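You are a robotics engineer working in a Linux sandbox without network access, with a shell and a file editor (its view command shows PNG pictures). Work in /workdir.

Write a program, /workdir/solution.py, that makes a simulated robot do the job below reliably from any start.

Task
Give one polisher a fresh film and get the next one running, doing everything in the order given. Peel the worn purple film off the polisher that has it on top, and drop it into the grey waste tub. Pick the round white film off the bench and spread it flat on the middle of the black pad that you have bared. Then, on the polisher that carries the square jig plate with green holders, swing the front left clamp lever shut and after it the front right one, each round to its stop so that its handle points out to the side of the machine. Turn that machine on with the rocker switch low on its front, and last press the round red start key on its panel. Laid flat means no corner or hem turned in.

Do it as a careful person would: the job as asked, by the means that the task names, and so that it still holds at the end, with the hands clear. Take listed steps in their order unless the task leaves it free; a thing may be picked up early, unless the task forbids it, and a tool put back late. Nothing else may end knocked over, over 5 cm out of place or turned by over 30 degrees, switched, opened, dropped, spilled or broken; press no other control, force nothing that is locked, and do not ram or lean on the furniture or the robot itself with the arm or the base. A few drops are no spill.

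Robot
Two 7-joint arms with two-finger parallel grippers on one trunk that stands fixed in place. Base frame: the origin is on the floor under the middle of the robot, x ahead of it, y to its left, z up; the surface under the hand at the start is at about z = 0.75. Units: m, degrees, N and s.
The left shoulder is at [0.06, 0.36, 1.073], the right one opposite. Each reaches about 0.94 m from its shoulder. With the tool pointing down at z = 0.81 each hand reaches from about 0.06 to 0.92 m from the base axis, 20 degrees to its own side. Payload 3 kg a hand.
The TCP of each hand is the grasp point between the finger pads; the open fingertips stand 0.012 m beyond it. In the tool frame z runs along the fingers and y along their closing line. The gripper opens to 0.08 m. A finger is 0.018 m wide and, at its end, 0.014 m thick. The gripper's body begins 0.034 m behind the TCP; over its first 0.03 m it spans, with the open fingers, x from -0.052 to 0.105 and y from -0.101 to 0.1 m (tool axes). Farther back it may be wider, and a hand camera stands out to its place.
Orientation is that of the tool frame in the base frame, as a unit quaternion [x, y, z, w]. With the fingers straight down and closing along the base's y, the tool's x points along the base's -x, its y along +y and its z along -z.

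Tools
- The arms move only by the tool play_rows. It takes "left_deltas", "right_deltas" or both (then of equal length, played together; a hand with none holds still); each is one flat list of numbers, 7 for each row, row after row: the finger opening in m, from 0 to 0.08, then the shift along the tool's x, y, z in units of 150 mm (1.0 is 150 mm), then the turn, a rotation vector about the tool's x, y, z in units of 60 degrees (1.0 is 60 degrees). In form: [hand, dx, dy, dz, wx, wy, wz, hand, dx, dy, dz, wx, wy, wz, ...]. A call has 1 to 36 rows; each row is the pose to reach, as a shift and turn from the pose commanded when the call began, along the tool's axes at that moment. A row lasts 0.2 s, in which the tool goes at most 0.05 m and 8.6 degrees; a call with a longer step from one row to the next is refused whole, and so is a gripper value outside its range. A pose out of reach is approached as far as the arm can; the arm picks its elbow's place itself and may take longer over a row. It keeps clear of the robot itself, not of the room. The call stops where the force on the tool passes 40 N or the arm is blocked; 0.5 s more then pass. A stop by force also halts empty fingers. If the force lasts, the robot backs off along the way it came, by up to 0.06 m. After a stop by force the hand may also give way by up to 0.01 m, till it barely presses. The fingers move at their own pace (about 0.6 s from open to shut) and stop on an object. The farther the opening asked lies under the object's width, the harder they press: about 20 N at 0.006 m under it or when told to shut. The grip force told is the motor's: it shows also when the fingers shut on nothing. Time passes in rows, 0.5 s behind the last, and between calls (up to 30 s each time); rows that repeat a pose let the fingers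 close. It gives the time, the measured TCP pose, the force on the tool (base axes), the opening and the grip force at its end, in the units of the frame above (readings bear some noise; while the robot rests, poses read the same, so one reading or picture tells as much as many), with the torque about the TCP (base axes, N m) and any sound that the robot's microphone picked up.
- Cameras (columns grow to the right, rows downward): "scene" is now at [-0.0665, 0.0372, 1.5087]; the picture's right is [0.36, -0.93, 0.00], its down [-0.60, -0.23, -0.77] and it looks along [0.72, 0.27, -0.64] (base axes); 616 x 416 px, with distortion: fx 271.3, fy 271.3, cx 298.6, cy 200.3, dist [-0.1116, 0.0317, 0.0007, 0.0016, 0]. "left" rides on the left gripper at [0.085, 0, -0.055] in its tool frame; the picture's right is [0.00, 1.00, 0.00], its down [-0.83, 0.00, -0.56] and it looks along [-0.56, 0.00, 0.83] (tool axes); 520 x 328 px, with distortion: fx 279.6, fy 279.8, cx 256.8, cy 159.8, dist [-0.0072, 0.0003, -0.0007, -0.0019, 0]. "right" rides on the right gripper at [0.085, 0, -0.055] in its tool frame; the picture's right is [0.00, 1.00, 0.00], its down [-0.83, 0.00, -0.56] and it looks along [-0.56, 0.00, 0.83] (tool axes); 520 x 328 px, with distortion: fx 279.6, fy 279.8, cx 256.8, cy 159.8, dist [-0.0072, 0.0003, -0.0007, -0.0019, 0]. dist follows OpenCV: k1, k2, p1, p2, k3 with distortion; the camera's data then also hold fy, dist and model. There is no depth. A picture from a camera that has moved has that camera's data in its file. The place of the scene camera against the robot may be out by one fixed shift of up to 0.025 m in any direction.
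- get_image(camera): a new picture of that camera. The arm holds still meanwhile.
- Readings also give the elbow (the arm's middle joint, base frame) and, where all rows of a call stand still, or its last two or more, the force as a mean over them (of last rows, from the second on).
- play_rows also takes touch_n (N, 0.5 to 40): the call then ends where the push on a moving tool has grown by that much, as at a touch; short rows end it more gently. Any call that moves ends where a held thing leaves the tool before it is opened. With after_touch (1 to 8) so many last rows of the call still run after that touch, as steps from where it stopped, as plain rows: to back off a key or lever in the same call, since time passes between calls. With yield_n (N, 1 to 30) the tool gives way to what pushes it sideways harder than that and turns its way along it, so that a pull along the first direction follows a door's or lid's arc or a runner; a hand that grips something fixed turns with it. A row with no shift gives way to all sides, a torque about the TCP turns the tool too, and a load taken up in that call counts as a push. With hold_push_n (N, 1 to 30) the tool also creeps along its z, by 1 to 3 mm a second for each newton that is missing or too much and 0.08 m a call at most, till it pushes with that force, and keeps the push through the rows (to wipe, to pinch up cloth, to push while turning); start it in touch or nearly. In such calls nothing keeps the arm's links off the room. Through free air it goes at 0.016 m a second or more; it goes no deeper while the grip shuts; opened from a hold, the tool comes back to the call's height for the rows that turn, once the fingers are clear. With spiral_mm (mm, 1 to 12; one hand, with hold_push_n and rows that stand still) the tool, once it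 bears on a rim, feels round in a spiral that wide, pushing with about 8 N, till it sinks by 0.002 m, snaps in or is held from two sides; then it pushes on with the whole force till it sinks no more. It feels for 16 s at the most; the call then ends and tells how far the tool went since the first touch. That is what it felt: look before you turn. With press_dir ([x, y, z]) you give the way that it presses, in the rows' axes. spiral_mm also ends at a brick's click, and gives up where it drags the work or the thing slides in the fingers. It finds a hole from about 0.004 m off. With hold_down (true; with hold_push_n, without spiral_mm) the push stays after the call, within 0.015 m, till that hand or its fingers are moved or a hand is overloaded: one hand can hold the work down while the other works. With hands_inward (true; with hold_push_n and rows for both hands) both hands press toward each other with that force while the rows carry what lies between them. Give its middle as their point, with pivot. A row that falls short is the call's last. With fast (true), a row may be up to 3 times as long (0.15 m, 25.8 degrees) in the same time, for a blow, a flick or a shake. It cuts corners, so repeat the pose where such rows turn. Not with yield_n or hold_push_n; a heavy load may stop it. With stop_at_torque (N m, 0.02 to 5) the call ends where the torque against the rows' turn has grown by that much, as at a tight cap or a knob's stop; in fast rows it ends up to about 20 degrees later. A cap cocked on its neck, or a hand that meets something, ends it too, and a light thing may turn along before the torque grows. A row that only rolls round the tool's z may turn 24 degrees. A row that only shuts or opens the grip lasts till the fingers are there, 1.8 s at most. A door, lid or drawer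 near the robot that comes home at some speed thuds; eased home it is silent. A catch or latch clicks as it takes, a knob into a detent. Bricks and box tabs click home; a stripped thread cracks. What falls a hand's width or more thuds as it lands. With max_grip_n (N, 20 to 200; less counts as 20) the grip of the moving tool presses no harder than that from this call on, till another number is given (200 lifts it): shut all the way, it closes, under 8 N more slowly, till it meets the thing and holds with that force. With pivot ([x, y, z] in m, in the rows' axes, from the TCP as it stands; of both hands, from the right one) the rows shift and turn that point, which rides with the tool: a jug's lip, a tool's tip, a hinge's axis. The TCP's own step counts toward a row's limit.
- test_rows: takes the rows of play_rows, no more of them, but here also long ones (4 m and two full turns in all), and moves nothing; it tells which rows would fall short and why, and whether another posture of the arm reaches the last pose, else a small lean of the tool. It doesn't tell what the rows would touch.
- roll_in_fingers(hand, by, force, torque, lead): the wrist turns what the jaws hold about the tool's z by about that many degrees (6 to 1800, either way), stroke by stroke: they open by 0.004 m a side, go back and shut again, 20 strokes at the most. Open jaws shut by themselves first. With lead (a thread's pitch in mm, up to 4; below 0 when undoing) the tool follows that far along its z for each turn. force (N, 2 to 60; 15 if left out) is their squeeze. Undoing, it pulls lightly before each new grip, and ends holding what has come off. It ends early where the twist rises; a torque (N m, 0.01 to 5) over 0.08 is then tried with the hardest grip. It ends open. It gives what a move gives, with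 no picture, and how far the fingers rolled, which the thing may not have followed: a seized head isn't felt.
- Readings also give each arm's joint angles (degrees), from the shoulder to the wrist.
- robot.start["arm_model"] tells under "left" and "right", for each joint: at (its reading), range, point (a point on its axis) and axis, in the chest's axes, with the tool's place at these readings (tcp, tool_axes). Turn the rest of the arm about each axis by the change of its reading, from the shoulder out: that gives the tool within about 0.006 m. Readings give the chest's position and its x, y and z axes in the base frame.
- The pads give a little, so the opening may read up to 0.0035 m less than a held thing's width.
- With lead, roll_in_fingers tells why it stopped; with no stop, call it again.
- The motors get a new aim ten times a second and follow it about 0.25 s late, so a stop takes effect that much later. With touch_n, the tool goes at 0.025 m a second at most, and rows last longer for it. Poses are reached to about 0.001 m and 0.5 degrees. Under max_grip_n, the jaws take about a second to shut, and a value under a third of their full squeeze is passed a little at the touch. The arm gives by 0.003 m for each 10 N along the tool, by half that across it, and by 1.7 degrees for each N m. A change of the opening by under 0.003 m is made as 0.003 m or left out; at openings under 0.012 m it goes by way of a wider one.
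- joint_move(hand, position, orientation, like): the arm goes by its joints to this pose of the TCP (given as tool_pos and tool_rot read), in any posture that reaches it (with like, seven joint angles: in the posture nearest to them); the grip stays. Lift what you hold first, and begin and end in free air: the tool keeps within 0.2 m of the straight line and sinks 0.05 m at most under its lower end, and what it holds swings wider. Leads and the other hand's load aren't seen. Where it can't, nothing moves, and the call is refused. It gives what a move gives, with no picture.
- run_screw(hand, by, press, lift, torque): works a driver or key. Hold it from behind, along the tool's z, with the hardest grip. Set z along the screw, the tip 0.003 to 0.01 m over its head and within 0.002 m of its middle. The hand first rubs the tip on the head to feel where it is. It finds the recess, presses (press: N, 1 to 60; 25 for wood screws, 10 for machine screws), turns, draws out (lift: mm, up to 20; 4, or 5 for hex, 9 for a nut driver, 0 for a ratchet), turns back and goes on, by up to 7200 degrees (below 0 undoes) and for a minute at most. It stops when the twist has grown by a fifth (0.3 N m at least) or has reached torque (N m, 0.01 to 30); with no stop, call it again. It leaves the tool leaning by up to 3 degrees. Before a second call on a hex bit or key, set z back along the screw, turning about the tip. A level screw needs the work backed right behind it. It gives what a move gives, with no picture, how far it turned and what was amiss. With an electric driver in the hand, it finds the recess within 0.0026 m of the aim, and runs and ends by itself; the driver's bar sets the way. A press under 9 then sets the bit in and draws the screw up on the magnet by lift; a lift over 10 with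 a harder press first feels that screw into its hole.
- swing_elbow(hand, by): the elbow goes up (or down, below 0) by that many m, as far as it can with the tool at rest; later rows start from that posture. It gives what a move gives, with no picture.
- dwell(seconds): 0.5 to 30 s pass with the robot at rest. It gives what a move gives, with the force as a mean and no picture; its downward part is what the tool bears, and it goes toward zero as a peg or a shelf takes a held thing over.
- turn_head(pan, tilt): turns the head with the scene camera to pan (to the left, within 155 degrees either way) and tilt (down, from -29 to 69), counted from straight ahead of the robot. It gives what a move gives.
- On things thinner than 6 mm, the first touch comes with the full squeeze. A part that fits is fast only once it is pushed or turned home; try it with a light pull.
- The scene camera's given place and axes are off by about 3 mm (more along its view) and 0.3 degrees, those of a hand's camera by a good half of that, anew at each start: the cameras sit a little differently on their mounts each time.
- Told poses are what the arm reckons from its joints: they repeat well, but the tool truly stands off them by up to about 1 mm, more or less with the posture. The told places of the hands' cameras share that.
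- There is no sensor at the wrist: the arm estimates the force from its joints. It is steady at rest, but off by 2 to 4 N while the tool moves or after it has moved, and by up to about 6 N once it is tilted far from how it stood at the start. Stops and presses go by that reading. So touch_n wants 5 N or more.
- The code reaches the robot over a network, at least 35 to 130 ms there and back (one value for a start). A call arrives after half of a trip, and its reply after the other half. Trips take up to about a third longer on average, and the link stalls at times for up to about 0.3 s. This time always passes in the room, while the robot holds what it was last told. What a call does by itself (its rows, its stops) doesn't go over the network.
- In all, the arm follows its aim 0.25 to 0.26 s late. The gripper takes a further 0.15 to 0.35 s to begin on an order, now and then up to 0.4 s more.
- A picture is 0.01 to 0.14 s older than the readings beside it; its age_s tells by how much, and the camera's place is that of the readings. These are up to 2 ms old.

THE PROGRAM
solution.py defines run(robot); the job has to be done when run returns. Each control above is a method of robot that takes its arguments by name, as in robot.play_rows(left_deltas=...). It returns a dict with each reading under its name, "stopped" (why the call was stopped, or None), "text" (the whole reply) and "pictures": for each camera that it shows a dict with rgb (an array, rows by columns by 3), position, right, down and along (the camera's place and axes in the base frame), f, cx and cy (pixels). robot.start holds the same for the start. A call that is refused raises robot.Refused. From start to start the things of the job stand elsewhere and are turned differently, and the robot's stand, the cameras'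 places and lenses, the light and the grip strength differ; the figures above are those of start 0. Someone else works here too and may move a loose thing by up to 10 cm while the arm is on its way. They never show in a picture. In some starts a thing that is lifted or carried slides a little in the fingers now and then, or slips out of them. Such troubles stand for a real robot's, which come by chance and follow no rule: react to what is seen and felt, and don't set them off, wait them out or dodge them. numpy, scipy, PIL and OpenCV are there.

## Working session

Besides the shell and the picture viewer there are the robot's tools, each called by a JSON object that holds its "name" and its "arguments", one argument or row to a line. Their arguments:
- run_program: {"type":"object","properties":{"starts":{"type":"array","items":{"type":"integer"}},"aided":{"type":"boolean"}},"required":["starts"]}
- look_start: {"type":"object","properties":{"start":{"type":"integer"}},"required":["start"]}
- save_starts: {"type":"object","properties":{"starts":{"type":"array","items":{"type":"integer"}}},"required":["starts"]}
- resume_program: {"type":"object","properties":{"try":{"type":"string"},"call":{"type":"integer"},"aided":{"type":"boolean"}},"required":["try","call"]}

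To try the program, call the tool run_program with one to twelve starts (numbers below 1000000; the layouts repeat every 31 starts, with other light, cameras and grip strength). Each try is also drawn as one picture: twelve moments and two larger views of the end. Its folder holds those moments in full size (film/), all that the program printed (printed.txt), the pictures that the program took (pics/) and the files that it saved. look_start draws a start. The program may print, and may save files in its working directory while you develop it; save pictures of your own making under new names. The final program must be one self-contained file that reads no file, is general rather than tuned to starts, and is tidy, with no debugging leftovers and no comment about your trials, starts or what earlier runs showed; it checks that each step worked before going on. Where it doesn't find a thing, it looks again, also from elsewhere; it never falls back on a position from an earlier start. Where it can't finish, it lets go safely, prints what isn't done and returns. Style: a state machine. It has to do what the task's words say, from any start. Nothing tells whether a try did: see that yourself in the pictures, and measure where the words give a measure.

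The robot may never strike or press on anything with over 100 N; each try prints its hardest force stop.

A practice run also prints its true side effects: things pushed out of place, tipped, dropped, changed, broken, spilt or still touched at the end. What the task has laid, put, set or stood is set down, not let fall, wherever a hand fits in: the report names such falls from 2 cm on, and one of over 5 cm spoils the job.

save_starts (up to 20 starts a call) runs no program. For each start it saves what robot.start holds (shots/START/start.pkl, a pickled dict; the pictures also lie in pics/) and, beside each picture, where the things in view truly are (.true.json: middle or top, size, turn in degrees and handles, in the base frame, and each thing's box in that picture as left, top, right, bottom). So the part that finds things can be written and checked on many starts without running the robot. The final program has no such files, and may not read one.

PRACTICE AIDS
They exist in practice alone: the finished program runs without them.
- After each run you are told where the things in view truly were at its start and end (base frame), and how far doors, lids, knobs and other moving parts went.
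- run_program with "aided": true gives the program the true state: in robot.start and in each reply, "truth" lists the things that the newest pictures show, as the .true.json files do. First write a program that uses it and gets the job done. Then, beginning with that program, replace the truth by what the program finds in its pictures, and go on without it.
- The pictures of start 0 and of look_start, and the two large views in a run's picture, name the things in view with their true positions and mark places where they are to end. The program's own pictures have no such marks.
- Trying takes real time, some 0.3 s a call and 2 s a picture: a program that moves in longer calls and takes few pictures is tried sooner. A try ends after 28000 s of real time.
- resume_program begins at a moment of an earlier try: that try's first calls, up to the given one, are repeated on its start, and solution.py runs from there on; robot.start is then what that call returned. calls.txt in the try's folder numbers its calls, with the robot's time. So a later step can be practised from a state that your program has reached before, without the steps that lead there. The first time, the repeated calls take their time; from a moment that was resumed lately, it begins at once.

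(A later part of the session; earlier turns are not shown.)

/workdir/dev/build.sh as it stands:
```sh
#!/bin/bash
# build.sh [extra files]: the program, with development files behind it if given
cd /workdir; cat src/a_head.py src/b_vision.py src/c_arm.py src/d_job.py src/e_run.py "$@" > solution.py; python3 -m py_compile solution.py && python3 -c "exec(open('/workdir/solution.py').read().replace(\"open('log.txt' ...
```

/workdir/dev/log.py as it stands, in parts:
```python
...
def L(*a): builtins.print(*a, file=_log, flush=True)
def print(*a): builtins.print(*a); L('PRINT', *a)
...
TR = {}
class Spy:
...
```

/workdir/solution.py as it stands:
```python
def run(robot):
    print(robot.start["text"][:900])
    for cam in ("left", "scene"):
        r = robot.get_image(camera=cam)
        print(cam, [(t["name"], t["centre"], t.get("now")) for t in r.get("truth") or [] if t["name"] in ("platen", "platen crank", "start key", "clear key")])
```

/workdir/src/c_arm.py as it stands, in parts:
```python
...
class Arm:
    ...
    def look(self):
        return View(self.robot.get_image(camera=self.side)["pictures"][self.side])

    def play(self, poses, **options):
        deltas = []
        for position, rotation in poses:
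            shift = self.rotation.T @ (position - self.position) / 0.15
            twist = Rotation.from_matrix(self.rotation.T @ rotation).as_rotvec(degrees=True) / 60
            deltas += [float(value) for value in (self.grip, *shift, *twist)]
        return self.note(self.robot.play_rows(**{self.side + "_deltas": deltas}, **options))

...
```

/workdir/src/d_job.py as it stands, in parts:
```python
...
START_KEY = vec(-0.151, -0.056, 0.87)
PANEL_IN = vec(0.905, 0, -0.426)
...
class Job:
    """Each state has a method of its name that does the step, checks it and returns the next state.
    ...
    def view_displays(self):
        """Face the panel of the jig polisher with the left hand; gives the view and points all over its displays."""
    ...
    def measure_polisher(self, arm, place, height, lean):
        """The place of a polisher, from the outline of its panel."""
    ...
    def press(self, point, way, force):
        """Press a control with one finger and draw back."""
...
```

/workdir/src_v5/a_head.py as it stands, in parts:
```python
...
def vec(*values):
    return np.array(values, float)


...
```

{"name": "resume_program", "arguments": {
  "try": "063_start338",
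  "call": 97,
  "aided": true
}}

```text
start 338: the program ran to its end; ended at 159 s after 2 calls; force stops 0; side effects: none; picture: runs/064_start338/film.png
truly, at the start (base frame, m): polishing film middle [0.812, 0.419, 1.019], its own corners [[0.767, 0.464, 1.019], [0.767, 0.374, 1.019], [0.857, 0.374, 1.019], [0.857, 0.464, 1.019]], 100% lying open; waste water tub middle [0.506, 0.198, 0.8], turned -92.0 degrees; polishing film middle [0.54, 0.4, 0.75], its own corners [[0.495, 0.445, 0.75], [0.495, 0.355, 0.75], [0.585, 0.355, 0.75], [0.585, 0.445, 0.75]], 100% lying open; first polisher pad seat top [0.812, 0.419, 1.019], turned -90.0 degrees; front left clamp lever middle [0.708, 0.014, 1.043], turned to 115.0 degrees (shut 0.0, open 115.0); front right clamp lever middle [0.702, -0.162, 1.043], turned to 115.0 degrees (shut 0.0, open 115.0); mains switch middle [0.639, -0.152, 0.785], turned to -12.0 degrees (shut -12.0, open 12.0); start key middle [0.659, -0.125, 0.87], slid to -0.0 (shut 0.0, open 0.001); front right clamp lever middle [0.697, 0.324, 1.043], turned to 112.0 degrees (shut 0.0, open 115.0); front left clamp lever middle [0.701, 0.501, 1.043], turned to 115.0 degrees (shut 0.0, open 115.0); rubber polishing pad middle [0.812, 0.419, 1.016], turned -90.0 degrees; platen middle [0.812, 0.419, 1.008], turned to -0.0 degrees (shut 0.0, open 360.0); back right clamp lever middle [0.913, 0.326, 1.043], turned to 115.0 degrees (shut 0.0, open 115.0); bottle cap middle [0.663, 0.117, 0.902], turned -70.0 degrees; start key middle [0.654, 0.362, 0.87], slid to -0.0 (shut 0.0, open 0.001); clear key middle [0.654, 0.384, 0.87], slid to -0.0 (shut 0.0, open 0.001)
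truly, at the end (base frame, m): polishing film middle [0.506, 0.198, 0.768], its own corners [[0.46, 0.16, 0.76], [0.54, 0.147, 0.762], [0.552, 0.236, 0.756], [0.471, 0.249, 0.764]], 100% lying open; waste water tub middle [0.506, 0.198, 0.8], turned -92.0 degrees; polishing film middle [0.809, 0.417, 1.019], its own corners [[0.758, 0.455, 1.019], [0.771, 0.366, 1.019], [0.86, 0.379, 1.019], [0.847, 0.468, 1.019]], 100% lying open; first polisher pad seat top [0.812, 0.419, 1.019], turned -90.0 degrees; front left clamp lever middle [0.714, 0.036, 1.043], turned to 0.0 degrees (shut 0.0, open 115.0); front right clamp lever middle [0.719, -0.179, 1.043], turned to 0.0 degrees (shut 0.0, open 115.0); mains switch middle [0.639, -0.152, 0.785], turned to 12.0 degrees (shut -12.0, open 12.0); start key middle [0.659, -0.125, 0.87], slid to -0.0 (shut 0.0, open 0.001); down key middle [0.66, -0.058, 0.87], slid to -0.0 (shut 0.0, open 0.001); jog key middle [0.66, -0.08, 0.87], slid to -0.0 (shut 0.0, open 0.001); up key middle [0.66, -0.035, 0.87], slid to -0.0 (shut 0.0, open 0.001); clear key middle [0.659, -0.103, 0.87], slid to -0.0 (shut 0.0, open 0.001); mode key middle [0.661, -0.013, 0.87], slid to -0.0 (shut 0.0, open 0.001); platen middle [0.806, -0.067, 1.008], turned to -108.0 degrees (shut 0.0, open 360.0); green-holder polishing jig middle [0.811, -0.072, 1.029], turned -91.0 degrees; bottle cap middle [0.663, 0.117, 0.902], turned -70.0 degrees
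truly, parts that move: front left clamp lever turns from 0 (shut) to 115 (open) degrees: 115 at the start, -0 to 115 on the way, 0 at the end; front right clamp lever turns from 0 (shut) to 115 (open) degrees: 115 at the start, -0 to 115 on the way, -0 at the end; mains switch turns from -12 (shut) to 12 (open) degrees: -12 at the start, -12 to 12 on the way, 12 at the end; start key slides from 0 (shut) to 1 (open) mm: -0 at the start, -0 to 1.2 on the way, -0 at the end; front right clamp lever turns from 0 (shut) to 115 (open) degrees: 112 at the start, 112 to 112 on the way, 112 at the end; front left clamp lever turns from 0 (shut) to 115 (open) degrees: 115 at the start, 115 to 115 on the way, 115 at the end; platen turns from 0 (shut) to 360 (open) degrees: -0 at the start, -108 to -0 on the way, -108 at the end; back right clamp lever turns from 0 (shut) to 115 (open) degrees: 115 at the start, 0 to 115 on the way, 0 at the end
taken
left [('start key', [0.659, -0.125, 0.87], -0.0), ('clear key', [0.659, -0.103, 0.87], -0.0), ('platen', [0.806, -0.067, 1.008], -108.0)]
scene [('start key', [0.659, -0.125, 0.87], -0.0), ('clear key', [0.659, -0.103, 0.87], -0.0), ('platen', [0.806, -0.067, 1.008], -108.0)]
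```

```bash
cd /workdir; grep -H '^X .* bad' runs/05*/log.txt; cat > dev/x23.py <<'E'

def run(robot):
    spy = Spy(robot); job = Job(spy); a = job.left; spy.verbose = False
    job.first = vec(0.805, 0.416, 0, 0); job.tub = vec(0.506, 0.198, 0.85, 88); job.second = vec(0.81, -0.07, 0, 0)
    home = job.measure_polisher(a, job.second, 1.08, 0); L('X home', home)
    def plat(): return [t.get('now') for t in TR['now'] if t['name'] == 'platen' and -0.2 < t['centre'][1] < 0.1]
    def rep(r): L('     ', r['left_ft_force'], r['left_tool_pos'], (r['stopped'] or '')[:60])
    def hold(force):
        def f(way, _): rep(a.play([(a.position, a.rotation)] * 13, hold_push_n=force, press_dir=(way @ a.rotation).tolist(), hold_down=True))
        return f
    def tap(force, step):
        def f(way, _):
            p = a.position.copy(); ds = list(np.arange(step, 0.0251, step)); ds += [ds[-1] - 0.008, ds[-1] - 0.015]
            rep(a.play([(p + d * way, a.rotation) for d in ds], touch_n=force, after_touch=2))
        return f
    def inout(depth):
        def f(way, _):
            p = a.position.copy()
            rep(a.play([(p + d * way, a.rotation) for d in (0.006, 0.012, depth, depth, 0.01, 0.003)]))
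        return f
    running = False; rng = np.random.default_rng(1)
    for name, f in (('tap7', tap(7, 0.004)), ('tap10', tap(10, 0.003)), ('inout19', inout(0.019)), ('hold18', hold(18))):
        a.push_along = f; bad = []
        for k in range(24):
            job.second = home + vec(*rng.uniform(-0.0012, 0.0012, 2), 0, 0)
            job.view_displays() if k == 0 else None
            was = plat()
            job.press(START_KEY, PANEL_IN, 0)
            job.view_displays(); p0 = plat(); spy.dwell(seconds=0.5); a.look(); now = plat() != p0
            if now == running: bad.append((k, 'run' if running else 'still', was, p0))
            running = now
        L('X', name, 'bad', len(bad), bad)
E
dev/build.sh dev/log.py dev/x23.py
```

```text
runs/053_start118/log.txt:X hold12 bad 2
runs/053_start118/log.txt:X hold18 bad 0
runs/053_start118/log.txt:X hold7 bad 6
runs/053_start118/log.txt:X stroke bad 2
built
```

{"name": "resume_program", "arguments": {
  "try": "063_start338",
  "call": 97,
  "aided": true
}}

```text
start 338: the program ran to its end; ended at 1203 s after 897 calls; force stops 2, the hardest at 40 N; side effects: none; picture: runs/065_start338/film.png
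truly, at the start (base frame, m): polishing film middle [0.812, 0.419, 1.019], its own corners [[0.767, 0.464, 1.019], [0.767, 0.374, 1.019], [0.857, 0.374, 1.019], [0.857, 0.464, 1.019]], 100% lying open; waste water tub middle [0.506, 0.198, 0.8], turned -92.0 degrees; polishing film middle [0.54, 0.4, 0.75], its own corners [[0.495, 0.445, 0.75], [0.495, 0.355, 0.75], [0.585, 0.355, 0.75], [0.585, 0.445, 0.75]], 100% lying open; first polisher pad seat top [0.812, 0.419, 1.019], turned -90.0 degrees; front left clamp lever middle [0.708, 0.014, 1.043], turned to 115.0 degrees (shut 0.0, open 115.0); front right clamp lever middle [0.702, -0.162, 1.043], turned to 115.0 degrees (shut 0.0, open 115.0); mains switch middle [0.639, -0.152, 0.785], turned to -12.0 degrees (shut -12.0, open 12.0); start key middle [0.659, -0.125, 0.87], slid to -0.0 (shut 0.0, open 0.001); front right clamp lever middle [0.697, 0.324, 1.043], turned to 112.0 degrees (shut 0.0, open 115.0); front left clamp lever middle [0.701, 0.501, 1.043], turned to 115.0 degrees (shut 0.0, open 115.0); rubber polishing pad middle [0.812, 0.419, 1.016], turned -90.0 degrees; platen middle [0.812, 0.419, 1.008], turned to -0.0 degrees (shut 0.0, open 360.0); back right clamp lever middle [0.913, 0.326, 1.043], turned to 115.0 degrees (shut 0.0, open 115.0); bottle cap middle [0.663, 0.117, 0.902], turned -70.0 degrees; start key middle [0.654, 0.362, 0.87], slid to -0.0 (shut 0.0, open 0.001); clear key middle [0.654, 0.384, 0.87], slid to -0.0 (shut 0.0, open 0.001)
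truly, at the end (base frame, m): polishing film middle [0.506, 0.198, 0.768], its own corners [[0.46, 0.16, 0.76], [0.54, 0.147, 0.762], [0.552, 0.236, 0.756], [0.471, 0.249, 0.764]], 100% lying open; waste water tub middle [0.506, 0.198, 0.8], turned -92.0 degrees; front left clamp lever middle [0.714, 0.036, 1.043], turned to 0.0 degrees (shut 0.0, open 115.0); front right clamp lever middle [0.719, -0.179, 1.043], turned to 0.0 degrees (shut 0.0, open 115.0); mains switch middle [0.639, -0.152, 0.785], turned to 12.0 degrees (shut -12.0, open 12.0); start key middle [0.659, -0.125, 0.87], slid to -0.0 (shut 0.0, open 0.001); jog key middle [0.66, -0.08, 0.87], slid to -0.0 (shut 0.0, open 0.001); clear key middle [0.66, -0.103, 0.87], slid to -0.0 (shut 0.0, open 0.001); down key middle [0.66, -0.058, 0.87], slid to -0.0 (shut 0.0, open 0.001); up key middle [0.66, -0.035, 0.87], slid to -0.0 (shut 0.0, open 0.001); mode key middle [0.661, -0.013, 0.87], slid to -0.0 (shut 0.0, open 0.001); platen middle [0.806, -0.078, 1.008], turned to -428497.5 degrees (shut 0.0, open 360.0); rubber polishing pad middle [0.805, -0.078, 1.016], turned 15.0 degrees; polishing film middle [0.806, -0.079, 1.019], its own corners [[0.772, -0.133, 1.019], [0.86, -0.112, 1.019], [0.839, -0.025, 1.019], [0.751, -0.046, 1.019]], 100% lying open; platen crank middle [0.811, -0.072, 1.0], turned to 437242.4 degrees (shut 0.0, open 360.0); green-holder polishing jig middle [0.811, -0.072, 1.029], turned -91.0 degrees
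truly, parts that move: front left clamp lever turns from 0 (shut) to 115 (open) degrees: 115 at the start, 115 to 115 on the way, 115 at the end; front right clamp lever turns from 0 (shut) to 115 (open) degrees: 115 at the start, 115 to 115 on the way, 115 at the end; mains switch turns from -12 (shut) to 12 (open) degrees: -12 at the start, -12 to 12 on the way, 12 at the end; start key slides from 0 (shut) to 1 (open) mm: -0 at the start, -0 to 1.2 on the way, -0 at the end; front right clamp lever turns from 0 (shut) to 115 (open) degrees: 112 at the start, 112 to 112 on the way, 112 at the end; front left clamp lever turns from 0 (shut) to 115 (open) degrees: 115 at the start, 115 to 115 on the way, 115 at the end; platen turns from 0 (shut) to 360 (open) degrees: -0 at the start, -428498 to -0 on the way, -428498 at the end; back right clamp lever turns from 0 (shut) to 115 (open) degrees: 115 at the start, 115 to 115 on the way, 115 at the end
```

```bash
cd /workdir; dev/build.sh; cmp solution.py dev/clean_v6.py && echo same; grep '^X' runs/065_start338/log.txt | cut -c1-600; grep -v 'image\|FIT\|^X' runs/065_start338/log.txt | sed -n '1,3p;25,27p;49,51p;73,75p'
```

```text
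built
same
X home [ 0.8084 -0.0709  0.     -0.6276]
X tap7 bad 20 [(0, 'still', [-108.0], [-549.7]), (2, 'run', [-4775.5], [-11060.7]), (3, 'run', [-11895.7], [-18366.2]), (4, 'run', [-19208.2], [-25720.8]), (5, 'run', [-26555.7], [-32894.3]), (6, 'run', [-33736.3], [-39999.1]), (7, 'run', [-40834.0], [-47144.5]), (8, 'run', [-47979.5], [-54438.7]), (9, 'run', [-55280.7], [-61636.1]), (10, 'run', [-62485.1], [-68747.9]), (11, 'run', [-69575.9], [-76190.9]), (12, 'run', [-77039.9], [-83421.9]), (13, 'run', [-84249.9], [-90623.5]), (15, 'still', [], [-95316.6]), (16, 'still', [-95316.6], [-95749.8]), (18, 'run', [-100020.5], [-106476.9]), (19, 'r
X tap10 bad 19 [(1, 'run', [-136703.1], [-143190.4]), (2, 'run', [-144025.3], [-150516.8]), (4, 'still', [-154918.7], [-155419.3]), (5, 'still', [-155419.3], [-155886.3]), (6, 'still', [-155886.3], [-156395.3]), (7, 'still', [-156395.3], [-156887.6]), (8, 'still', [-156887.6], [-157368.6]), (9, 'still', [-157368.6], [-157829.9]), (10, 'still', [-157829.9], [-158281.4]), (11, 'still', [-158281.4], [-158782.1]), (13, 'run', [-163090.3], [-169618.3]), (14, 'run', [-170446.3], [-177117.4]), (15, 'run', [-177952.4], [-184442.5]), (16, 'run', [-185270.5], [-191899.6]), (17, 'run', [-192734.5], [-199
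X inout19 bad 3 [(2, 'run', [-238030.1], [-243978.4]), (7, 'run', [-258616.0], [-264216.8]), (8, 'run', [-265058.8], [-271035.2])]
X hold18 bad 3 [(15, 'run', [-386149.7], [-393676.8]), (19, 'still', [-405748.6], [-405842.3]), (23, 'run', [-419953.0], [-427648.5])]
      [-0.9, 0.8, -2.1] [0.6383, -0.1706, 0.8806] 
      [-0.1, 0.6, -1.2] [0.6376, -0.171, 0.8796] 
      [0.7, 0.6, -0.2] [0.6384, -0.1712, 0.881] 
      [-0.3, 0.1, -0.7] [0.6379, -0.1705, 0.8802] 
      [0.0, -0.3, -0.7] [0.6381, -0.1712, 0.8801] 
      [1.2, 0.7, -0.5] [0.6458, -0.1708, 0.8767] 
      [0.2, 0.4, -1.5] [0.6386, -0.1706, 0.8804] 
      [-0.8, 1.1, -1.5] [0.6399, -0.1711, 0.8796] 
      [0.9, 0.1, -1.3] [0.6404, -0.1718, 0.8796] 
      [-19.0, 6.4, 4.8] [0.6528, -0.1714, 0.8739] 
      [-17.2, 5.5, 4.7] [0.6528, -0.1717, 0.8741] 
      [-17.0, 6.2, 3.3] [0.6523, -0.1734, 0.8734] 
```

```bash
cd /workdir; python3 - <<'E'
s = open('dev/x23.py').read()
s = s.replace("    running = False;", """    def slow(step, depth, rest=0):
        def f(way, _):
            p = a.position.copy(); ds = [0.006, 0.01] + list(np.arange(0.011, depth + 1e-6, step)) + [depth] * rest
            if rest: rep(a.play([(p + d * way, a.rotation) for d in ds]))
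            else: rep(a.play([(p + d * way, a.rotation) for d in ds + [0.003]]))
        return f
    running = False;""")
s = s.replace("(('tap7', tap(7, 0.004)), ('tap10', tap(10, 0.003)), ('inout19', inout(0.019)), ('hold18', hold(18)))",
  "(('slow1', slow(0.001, 0.02)), ('slow1.5', slow(0.0015, 0.02)), ('slow3', slow(0.003, 0.02)), ('slow1.5rest', slow(0.0015, 0.02, 1)), ('hold25', hold(25)))")
s = s.replace("bad.append((k, 'run' if running else 'still', was, p0))", "bad.append((k, 'run' if running else round(p0[0] - was[0]) if was and p0 else '?'))")
open('dev/x24.py', 'w').write(s)
E
dev/build.sh dev/log.py dev/x24.py
```

```text
built
```

{"name": "resume_program", "arguments": {
  "try": "063_start338",
  "call": 97,
  "aided": true
}}

```text
start 338: the program ran to its end; ended at 1460 s after 1118 calls; force stops 0; side effects: none; picture: runs/066_start338/film.png
truly, at the start (base frame, m): polishing film middle [0.812, 0.419, 1.019], its own corners [[0.767, 0.464, 1.019], [0.767, 0.374, 1.019], [0.857, 0.374, 1.019], [0.857, 0.464, 1.019]], 100% lying open; waste water tub middle [0.506, 0.198, 0.8], turned -92.0 degrees; polishing film middle [0.54, 0.4, 0.75], its own corners [[0.495, 0.445, 0.75], [0.495, 0.355, 0.75], [0.585, 0.355, 0.75], [0.585, 0.445, 0.75]], 100% lying open; first polisher pad seat top [0.812, 0.419, 1.019], turned -90.0 degrees; front left clamp lever middle [0.708, 0.014, 1.043], turned to 115.0 degrees (shut 0.0, open 115.0); front right clamp lever middle [0.702, -0.162, 1.043], turned to 115.0 degrees (shut 0.0, open 115.0); mains switch middle [0.639, -0.152, 0.785], turned to -12.0 degrees (shut -12.0, open 12.0); start key middle [0.659, -0.125, 0.87], slid to -0.0 (shut 0.0, open 0.001); front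 right clamp lever middle [0.697, 0.324, 1.043], turned to 112.0 degrees (shut 0.0, open 115.0); front left clamp lever middle [0.701, 0.501, 1.043], turned to 115.0 degrees (shut 0.0, open 115.0); rubber polishing pad middle [0.812, 0.419, 1.016], turned -90.0 degrees; platen middle [0.812, 0.419, 1.008], turned to -0.0 degrees (shut 0.0, open 360.0); back right clamp lever middle [0.913, 0.326, 1.043], turned to 115.0 degrees (shut 0.0, open 115.0); bottle cap middle [0.663, 0.117, 0.902], turned -70.0 degrees; start key middle [0.654, 0.362, 0.87], slid to -0.0 (shut 0.0, open 0.001); clear key middle [0.654, 0.384, 0.87], slid to -0.0 (shut 0.0, open 0.001)
truly, at the end (base frame, m): polishing film middle [0.506, 0.198, 0.768], its own corners [[0.46, 0.16, 0.76], [0.54, 0.147, 0.762], [0.552, 0.236, 0.756], [0.471, 0.249, 0.764]], 100% lying open; waste water tub middle [0.506, 0.198, 0.8], turned -92.0 degrees; front left clamp lever middle [0.714, 0.036, 1.043], turned to 0.0 degrees (shut 0.0, open 115.0); front right clamp lever middle [0.719, -0.179, 1.043], turned to 0.0 degrees (shut 0.0, open 115.0); mains switch middle [0.639, -0.152, 0.785], turned to 12.0 degrees (shut -12.0, open 12.0); start key middle [0.659, -0.125, 0.87], slid to -0.0 (shut 0.0, open 0.001); jog key middle [0.66, -0.08, 0.87], slid to -0.0 (shut 0.0, open 0.001); clear key middle [0.66, -0.103, 0.87], slid to -0.0 (shut 0.0, open 0.001); down key middle [0.66, -0.058, 0.87], slid to -0.0 (shut 0.0, open 0.001); up key middle [0.66, -0.036, 0.87], slid to -0.0 (shut 0.0, open 0.001); mode key middle [0.661, -0.013, 0.87], slid to -0.0 (shut 0.0, open 0.001); platen crank middle [0.811, -0.072, 1.0], turned to 501088.0 degrees (shut 0.0, open 360.0); green-holder polishing jig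 middle [0.811, -0.072, 1.029], turned -91.0 degrees; platen middle [0.819, -0.074, 1.008], turned to -491066.2 degrees (shut 0.0, open 360.0); rubber polishing pad middle [0.819, -0.075, 1.016], turned -148.0 degrees; second fibre polisher middle [0.786, -0.072, 0.912], turned -91.0 degrees
truly, parts that move: front left clamp lever turns from 0 (shut) to 115 (open) degrees: 115 at the start, 115 to 115 on the way, 115 at the end; front right clamp lever turns from 0 (shut) to 115 (open) degrees: 115 at the start, 115 to 115 on the way, 115 at the end; mains switch turns from -12 (shut) to 12 (open) degrees: -12 at the start, -12 to 12 on the way, 12 at the end; start key slides from 0 (shut) to 1 (open) mm: -0 at the start, -0 to 1.2 on the way, -0 at the end; front right clamp lever turns from 0 (shut) to 115 (open) degrees: 112 at the start, 112 to 112 on the way, 112 at the end; front left clamp lever turns from 0 (shut) to 115 (open) degrees: 115 at the start, 115 to 115 on the way, 115 at the end; platen turns from 0 (shut) to 360 (open) degrees: -0 at the start, -491066 to -0 on the way, -491066 at the end; back right clamp lever turns from 0 (shut) to 115 (open) degrees: 115 at the start, 115 to 115 on the way, 115 at the end
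```

```bash
cd /workdir; dev/build.sh; cmp solution.py dev/clean_v6.py && echo same; grep '^X' runs/066_start338/log.txt | cut -c1-400; grep -v 'image\|FIT\|^X' runs/066_start338/log.txt | sed -n '73,78p'; grep -c stopped runs/066_start338/log.txt
```

```text
built
same
X home [ 0.8082 -0.0707  0.     -0.5608]
X slow1 bad 3 [(1, 'run'), (7, -231), (17, 'run')]
X slow1.5 bad 8 [(2, 'run'), (4, -121), (6, 'run'), (7, 'run'), (9, -206), (13, 'run'), (14, 'run'), (19, 'run')]
X slow3 bad 0 []
X slow1.5rest bad 3 [(10, 'run'), (19, 'run'), (20, 'run')]
X hold25 bad 4 [(8, -94), (10, 'run'), (12, -94), (18, 'run')]
      [-6.6, 2.8, -0.6] [0.652, -0.172, 0.8733] 
      [-4.7, 2.0, 0.4] [0.6517, -0.1712, 0.8737] 
      [-7.5, 3.4, 0.3] [0.6518, -0.1735, 0.874] 
      [-10.8, 4.2, 1.5] [0.6527, -0.1733, 0.8748] 
      [-7.1, 2.2, 0.2] [0.6516, -0.1711, 0.8737] 
      [-7.1, 2.4, 1.3] [0.6518, -0.1716, 0.8735] 
0
```

```bash
cd /workdir; python3 - <<'E'
s = open('dev/x24.py').read()
s = s.replace("job.first = vec(0.805, 0.416, 0, 0); job.tub = vec(0.506, 0.198, 0.85, 88); job.second = vec(0.81, -0.07, 0, 0)",
              "job.first = vec(0.555, 0.466, 0, 0); job.tub = vec(0.265, 0.184, 0.85, 76); job.second = vec(0.56, -0.02, 0, 0)")
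s = s.replace("(('slow1', slow(0.001, 0.02)), ('slow1.5', slow(0.0015, 0.02)), ('slow3', slow(0.003, 0.02)), ('slow1.5rest', slow(0.0015, 0.02, 1)), ('hold25', hold(25)))",
  "(('s3', slow(0.003, 0.02)), ('s3.5', slow(0.0035, 0.0215)), ('s2.5', slow(0.0025, 0.021)), ('hold18', hold(18)))")
s = s.replace("range(24)", "range(48)")
open('dev/x25.py', 'w').write(s)
E
dev/build.sh dev/log.py dev/x25.py
```

```text
built
```

{"name": "resume_program", "arguments": {
  "try": "063_start332",
  "call": 107,
  "aided": true
}}

```text
start 332: the program ran to its end; ended at 2247 s after 1786 calls; force stops 0; side effects: none; picture: runs/067_start332/film.png
truly, at the start (base frame, m): polishing film middle [0.562, 0.469, 1.019], its own corners [[0.517, 0.514, 1.019], [0.517, 0.424, 1.019], [0.607, 0.424, 1.019], [0.607, 0.514, 1.019]], 100% lying open; waste water tub middle [0.265, 0.184, 0.8], turned -104.0 degrees; polishing film middle [0.29, 0.45, 0.75], its own corners [[0.245, 0.495, 0.75], [0.245, 0.405, 0.75], [0.335, 0.405, 0.75], [0.335, 0.495, 0.75]], 100% lying open; first polisher pad seat top [0.562, 0.469, 1.019], turned -90.0 degrees; front left clamp lever middle [0.458, 0.064, 1.043], turned to 115.0 degrees (shut 0.0, open 115.0); front right clamp lever middle [0.452, -0.112, 1.043], turned to 115.0 degrees (shut 0.0, open 115.0); mains switch middle [0.389, -0.102, 0.785], turned to -12.0 degrees (shut -12.0, open 12.0); start key middle [0.409, -0.075, 0.87], slid to -0.0 (shut 0.0, open 0.001); front right clamp lever middle [0.447, 0.374, 1.043], turned to 112.0 degrees (shut 0.0, open 115.0); green-holder polishing jig middle [0.561, -0.022, 1.029], turned -91.0 degrees; back right clamp lever middle [0.651, -0.131, 1.043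], turned to 0.0 degrees (shut 0.0, open 115.0); back right clamp lever middle [0.663, 0.376, 1.043], turned to 115.0 degrees (shut 0.0, open 115.0); rubber polishing pad middle [0.562, 0.469, 1.016], turned -90.0 degrees; back left clamp lever middle [0.658, 0.084, 1.043], turned to 0.0 degrees (shut 0.0, open 115.0); platen middle [0.562, 0.469, 1.008], turned to -0.0 degrees (shut 0.0, open 360.0); front left clamp lever middle [0.451, 0.551, 1.043], turned to 115.0 degrees (shut 0.0, open 115.0)
truly, at the end (base frame, m): polishing film middle [0.265, 0.182, 0.775], its own corners [[0.205, 0.189, 0.785], [0.257, 0.123, 0.791], [0.321, 0.17, 0.754], [0.271, 0.24, 0.756]], 94% lying open; waste water tub middle [0.265, 0.184, 0.8], turned -104.0 degrees; front left clamp lever middle [0.464, 0.086, 1.043], turned to 0.0 degrees (shut 0.0, open 115.0); front right clamp lever middle [0.469, -0.129, 1.043], turned to 0.0 degrees (shut 0.0, open 115.0); mains switch middle [0.389, -0.102, 0.785], turned to 12.0 degrees (shut -12.0, open 12.0); start key middle [0.409, -0.075, 0.87], slid to -0.0 (shut 0.0, open 0.001); jog key middle [0.41, -0.03, 0.87], slid to -0.0 (shut 0.0, open 0.001); clear key middle [0.41, -0.053, 0.87], slid to -0.0 (shut 0.0, open 0.001); down key middle [0.41, -0.008, 0.87], slid to -0.0 (shut 0.0, open 0.001); up key middle [0.41, 0.014, 0.87], slid to -0.0 (shut 0.0, open 0.001); mode key middle [0.411, 0.037, 0.87], slid to -0.0 (shut 0.0, open 0.001); platen crank middle [0.561, -0.022, 1.0], turned to 741202.4 degrees (shut 0.0, open 360.0); green-holder polishing jig middle [0.561, -0.022, 1.029], turned -91.0 degrees; bottle cap middle [0.413, 0.167, 0.902], turned -70.0 degrees; platen middle [0.568, -0.024, 1.008], turned to -726378.3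 degrees (shut 0.0, open 360.0); rubber polishing pad middle [0.568, -0.025, 1.016], turned -26.0 degrees
truly, parts that move: front left clamp lever turns from 0 (shut) to 115 (open) degrees: 115 at the start, -0 to 115 on the way, 0 at the end; front right clamp lever turns from 0 (shut) to 115 (open) degrees: 115 at the start, -0 to 115 on the way, -0 at the end; mains switch turns from -12 (shut) to 12 (open) degrees: -12 at the start, -12 to 12 on the way, 12 at the end; start key slides from 0 (shut) to 1 (open) mm: -0 at the start, -0 to 1.2 on the way, -0 at the end; front right clamp lever turns from 0 (shut) to 115 (open) degrees: 112 at the start, 112 to 112 on the way, 112 at the end; back right clamp lever turns from 0 (shut) to 115 (open) degrees: 0 at the start, 0 to 0 on the way, 0 at the end; back right clamp lever turns from 0 (shut) to 115 (open) degrees: 115 at the start, 115 to 115 on the way, 115 at the end; back left clamp lever turns from 0 (shut) to 115 (open) degrees: 0 at the start, 0 to 115 on the way, 0 at the end
```

```bash
cd /workdir; dev/build.sh; cmp solution.py dev/clean_v6.py && echo same; grep '^X' runs/067_start332/log.txt | cut -c1-400; grep -c stopped runs/067_start332/log.txt
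```

```text
built
same
X home [ 0.5572 -0.0172  0.     -0.6502]
X s3 bad 10 [(2, '?'), (5, -108), (11, 'run'), (21, -120), (26, '?'), (31, -138), (34, '?'), (38, 'run'), (39, 'run'), (46, 'run')]
X s3.5 bad 14 [(0, -115), (2, 'run'), (3, 'run'), (6, 'run'), (7, 'run'), (9, -127), (15, 'run'), (16, 'run'), (28, '?'), (29, '?'), (35, 'run'), (40, 'run'), (41, 'run'), (43, '?')]
X s2.5 bad 7 [(2, -127), (3, -167), (15, 'run'), (38, 'run'), (40, -127), (46, 'run'), (47, 'run')]
X hold18 bad 9 [(1, -137), (7, 'run'), (8, 'run'), (18, -147), (19, -127), (25, 'run'), (28, 'run'), (32, -127), (43, -115)]
0
```

```bash
cd /workdir; cmp solution.py runs/063_start340/solution.py && cmp solution.py runs/062_start324/solution.py && echo "solution.py is the tried one"; python3 - <<'E'
import glob
from PIL import Image, ImageDraw
ds = sorted(glob.glob('runs/06[23]_start*'))
W = Image.new('RGB', (6 * 220, 127 * 6))
for i, d in enumerate(ds):
    for j, p in enumerate(sorted(glob.glob(d + '/pics/*_left.png'))[-2:]):
        im = Image.open(p).rotate(180).crop((95, 120, 425, 310)).resize((220, 127))
        ImageDraw.Draw(im).text((4, 112), d[-3:], fill='yellow')
        W.paste(im, (220 * (2 * (i % 3) + j), 127 * (i // 3)))
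W.save('dev/m1.png')
rows = []
for d in ds:
    ps = sorted(glob.glob(d + '/pics/*_left.png')); first_right = sorted(glob.glob(d + '/pics/*_right.png'))
    cut = [p for p in first_right if not p.split('/')[-1].startswith('000')][0].split('/')[-1][:3]
    ps = [p for p in ps if '000' < p.split('/')[-1][:3] < cut]
    print(d[-3:], len(ps), end='; ')
    rows.append((d[-3:], ps))
rows = [r for r in rows if len(r[1]) > min(len(x[1]) for x in rows) + 1]
W = Image.new('RGB', (12 * 130, 82 * 2 * len(rows)))
for i, (n, ps) in enumerate(rows):
    for j, p in enumerate(ps[1:25]):
        im = Image.open(p).rotate(180).resize((130, 82)); ImageDraw.Draw(im).text((2, 2), n, fill='yellow')
        W.paste(im, (130 * (j % 12), 82 * (2 * i + j // 12)))
W.save('dev/m2.png')
E
```

```text
solution.py is the tried one
324 11; 325 13; 326 15; 327 12; 328 12; 329 12; 330 13; 331 11; 332 14; 333 14; 334 11; 335 11; 336 11; 337 11; 338 11; 339 11; 340 15; 
```

View /workdir/dev/m1.png

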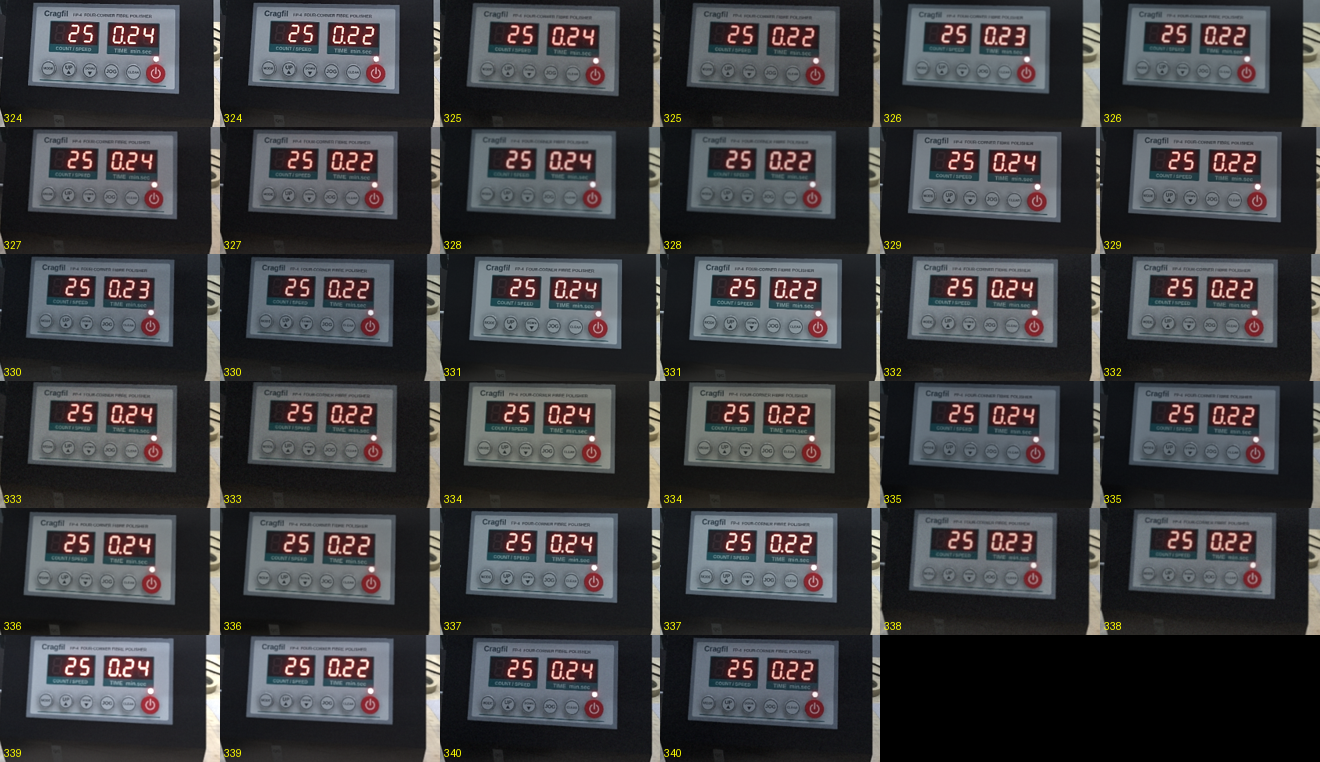

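View /workdir/dev/m2.png

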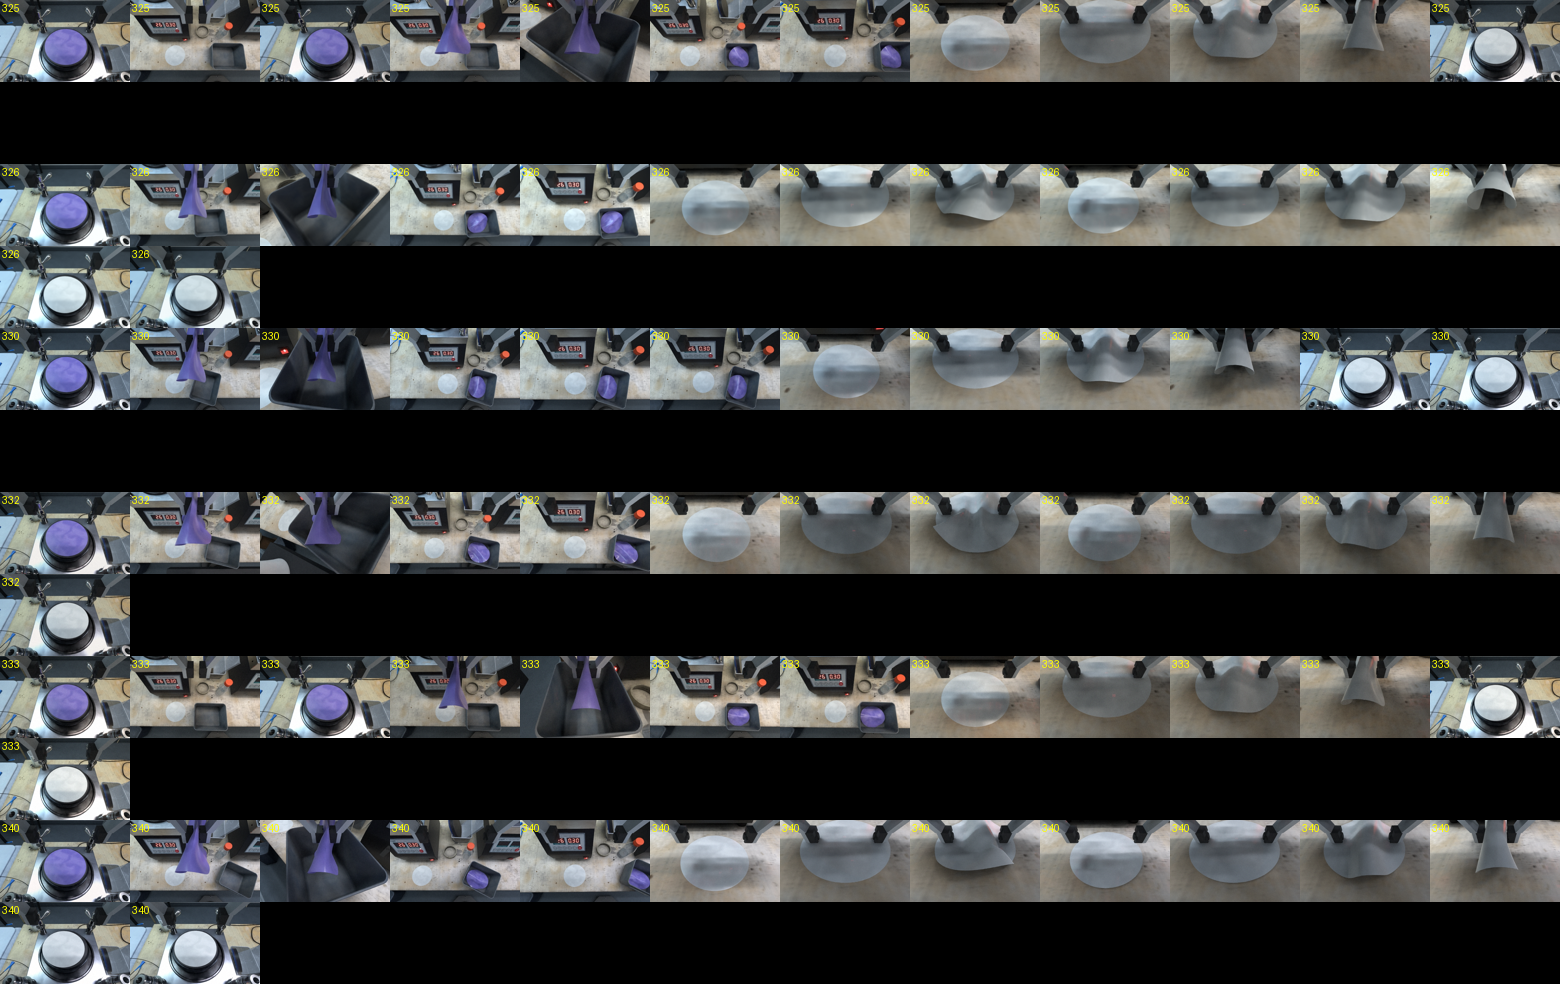

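```bash
cd /workdir && cmp solution.py dev/clean_v6.py && echo identical && python3 -c "import ast;ast.parse(open('solution.py').read());print('parses')" && wc -l solution.py && grep -nE "open\(|truth|pickle|imwrite|imread|\.save\(" solution.py || true
```

```text
identical
parses
865 solution.py
```

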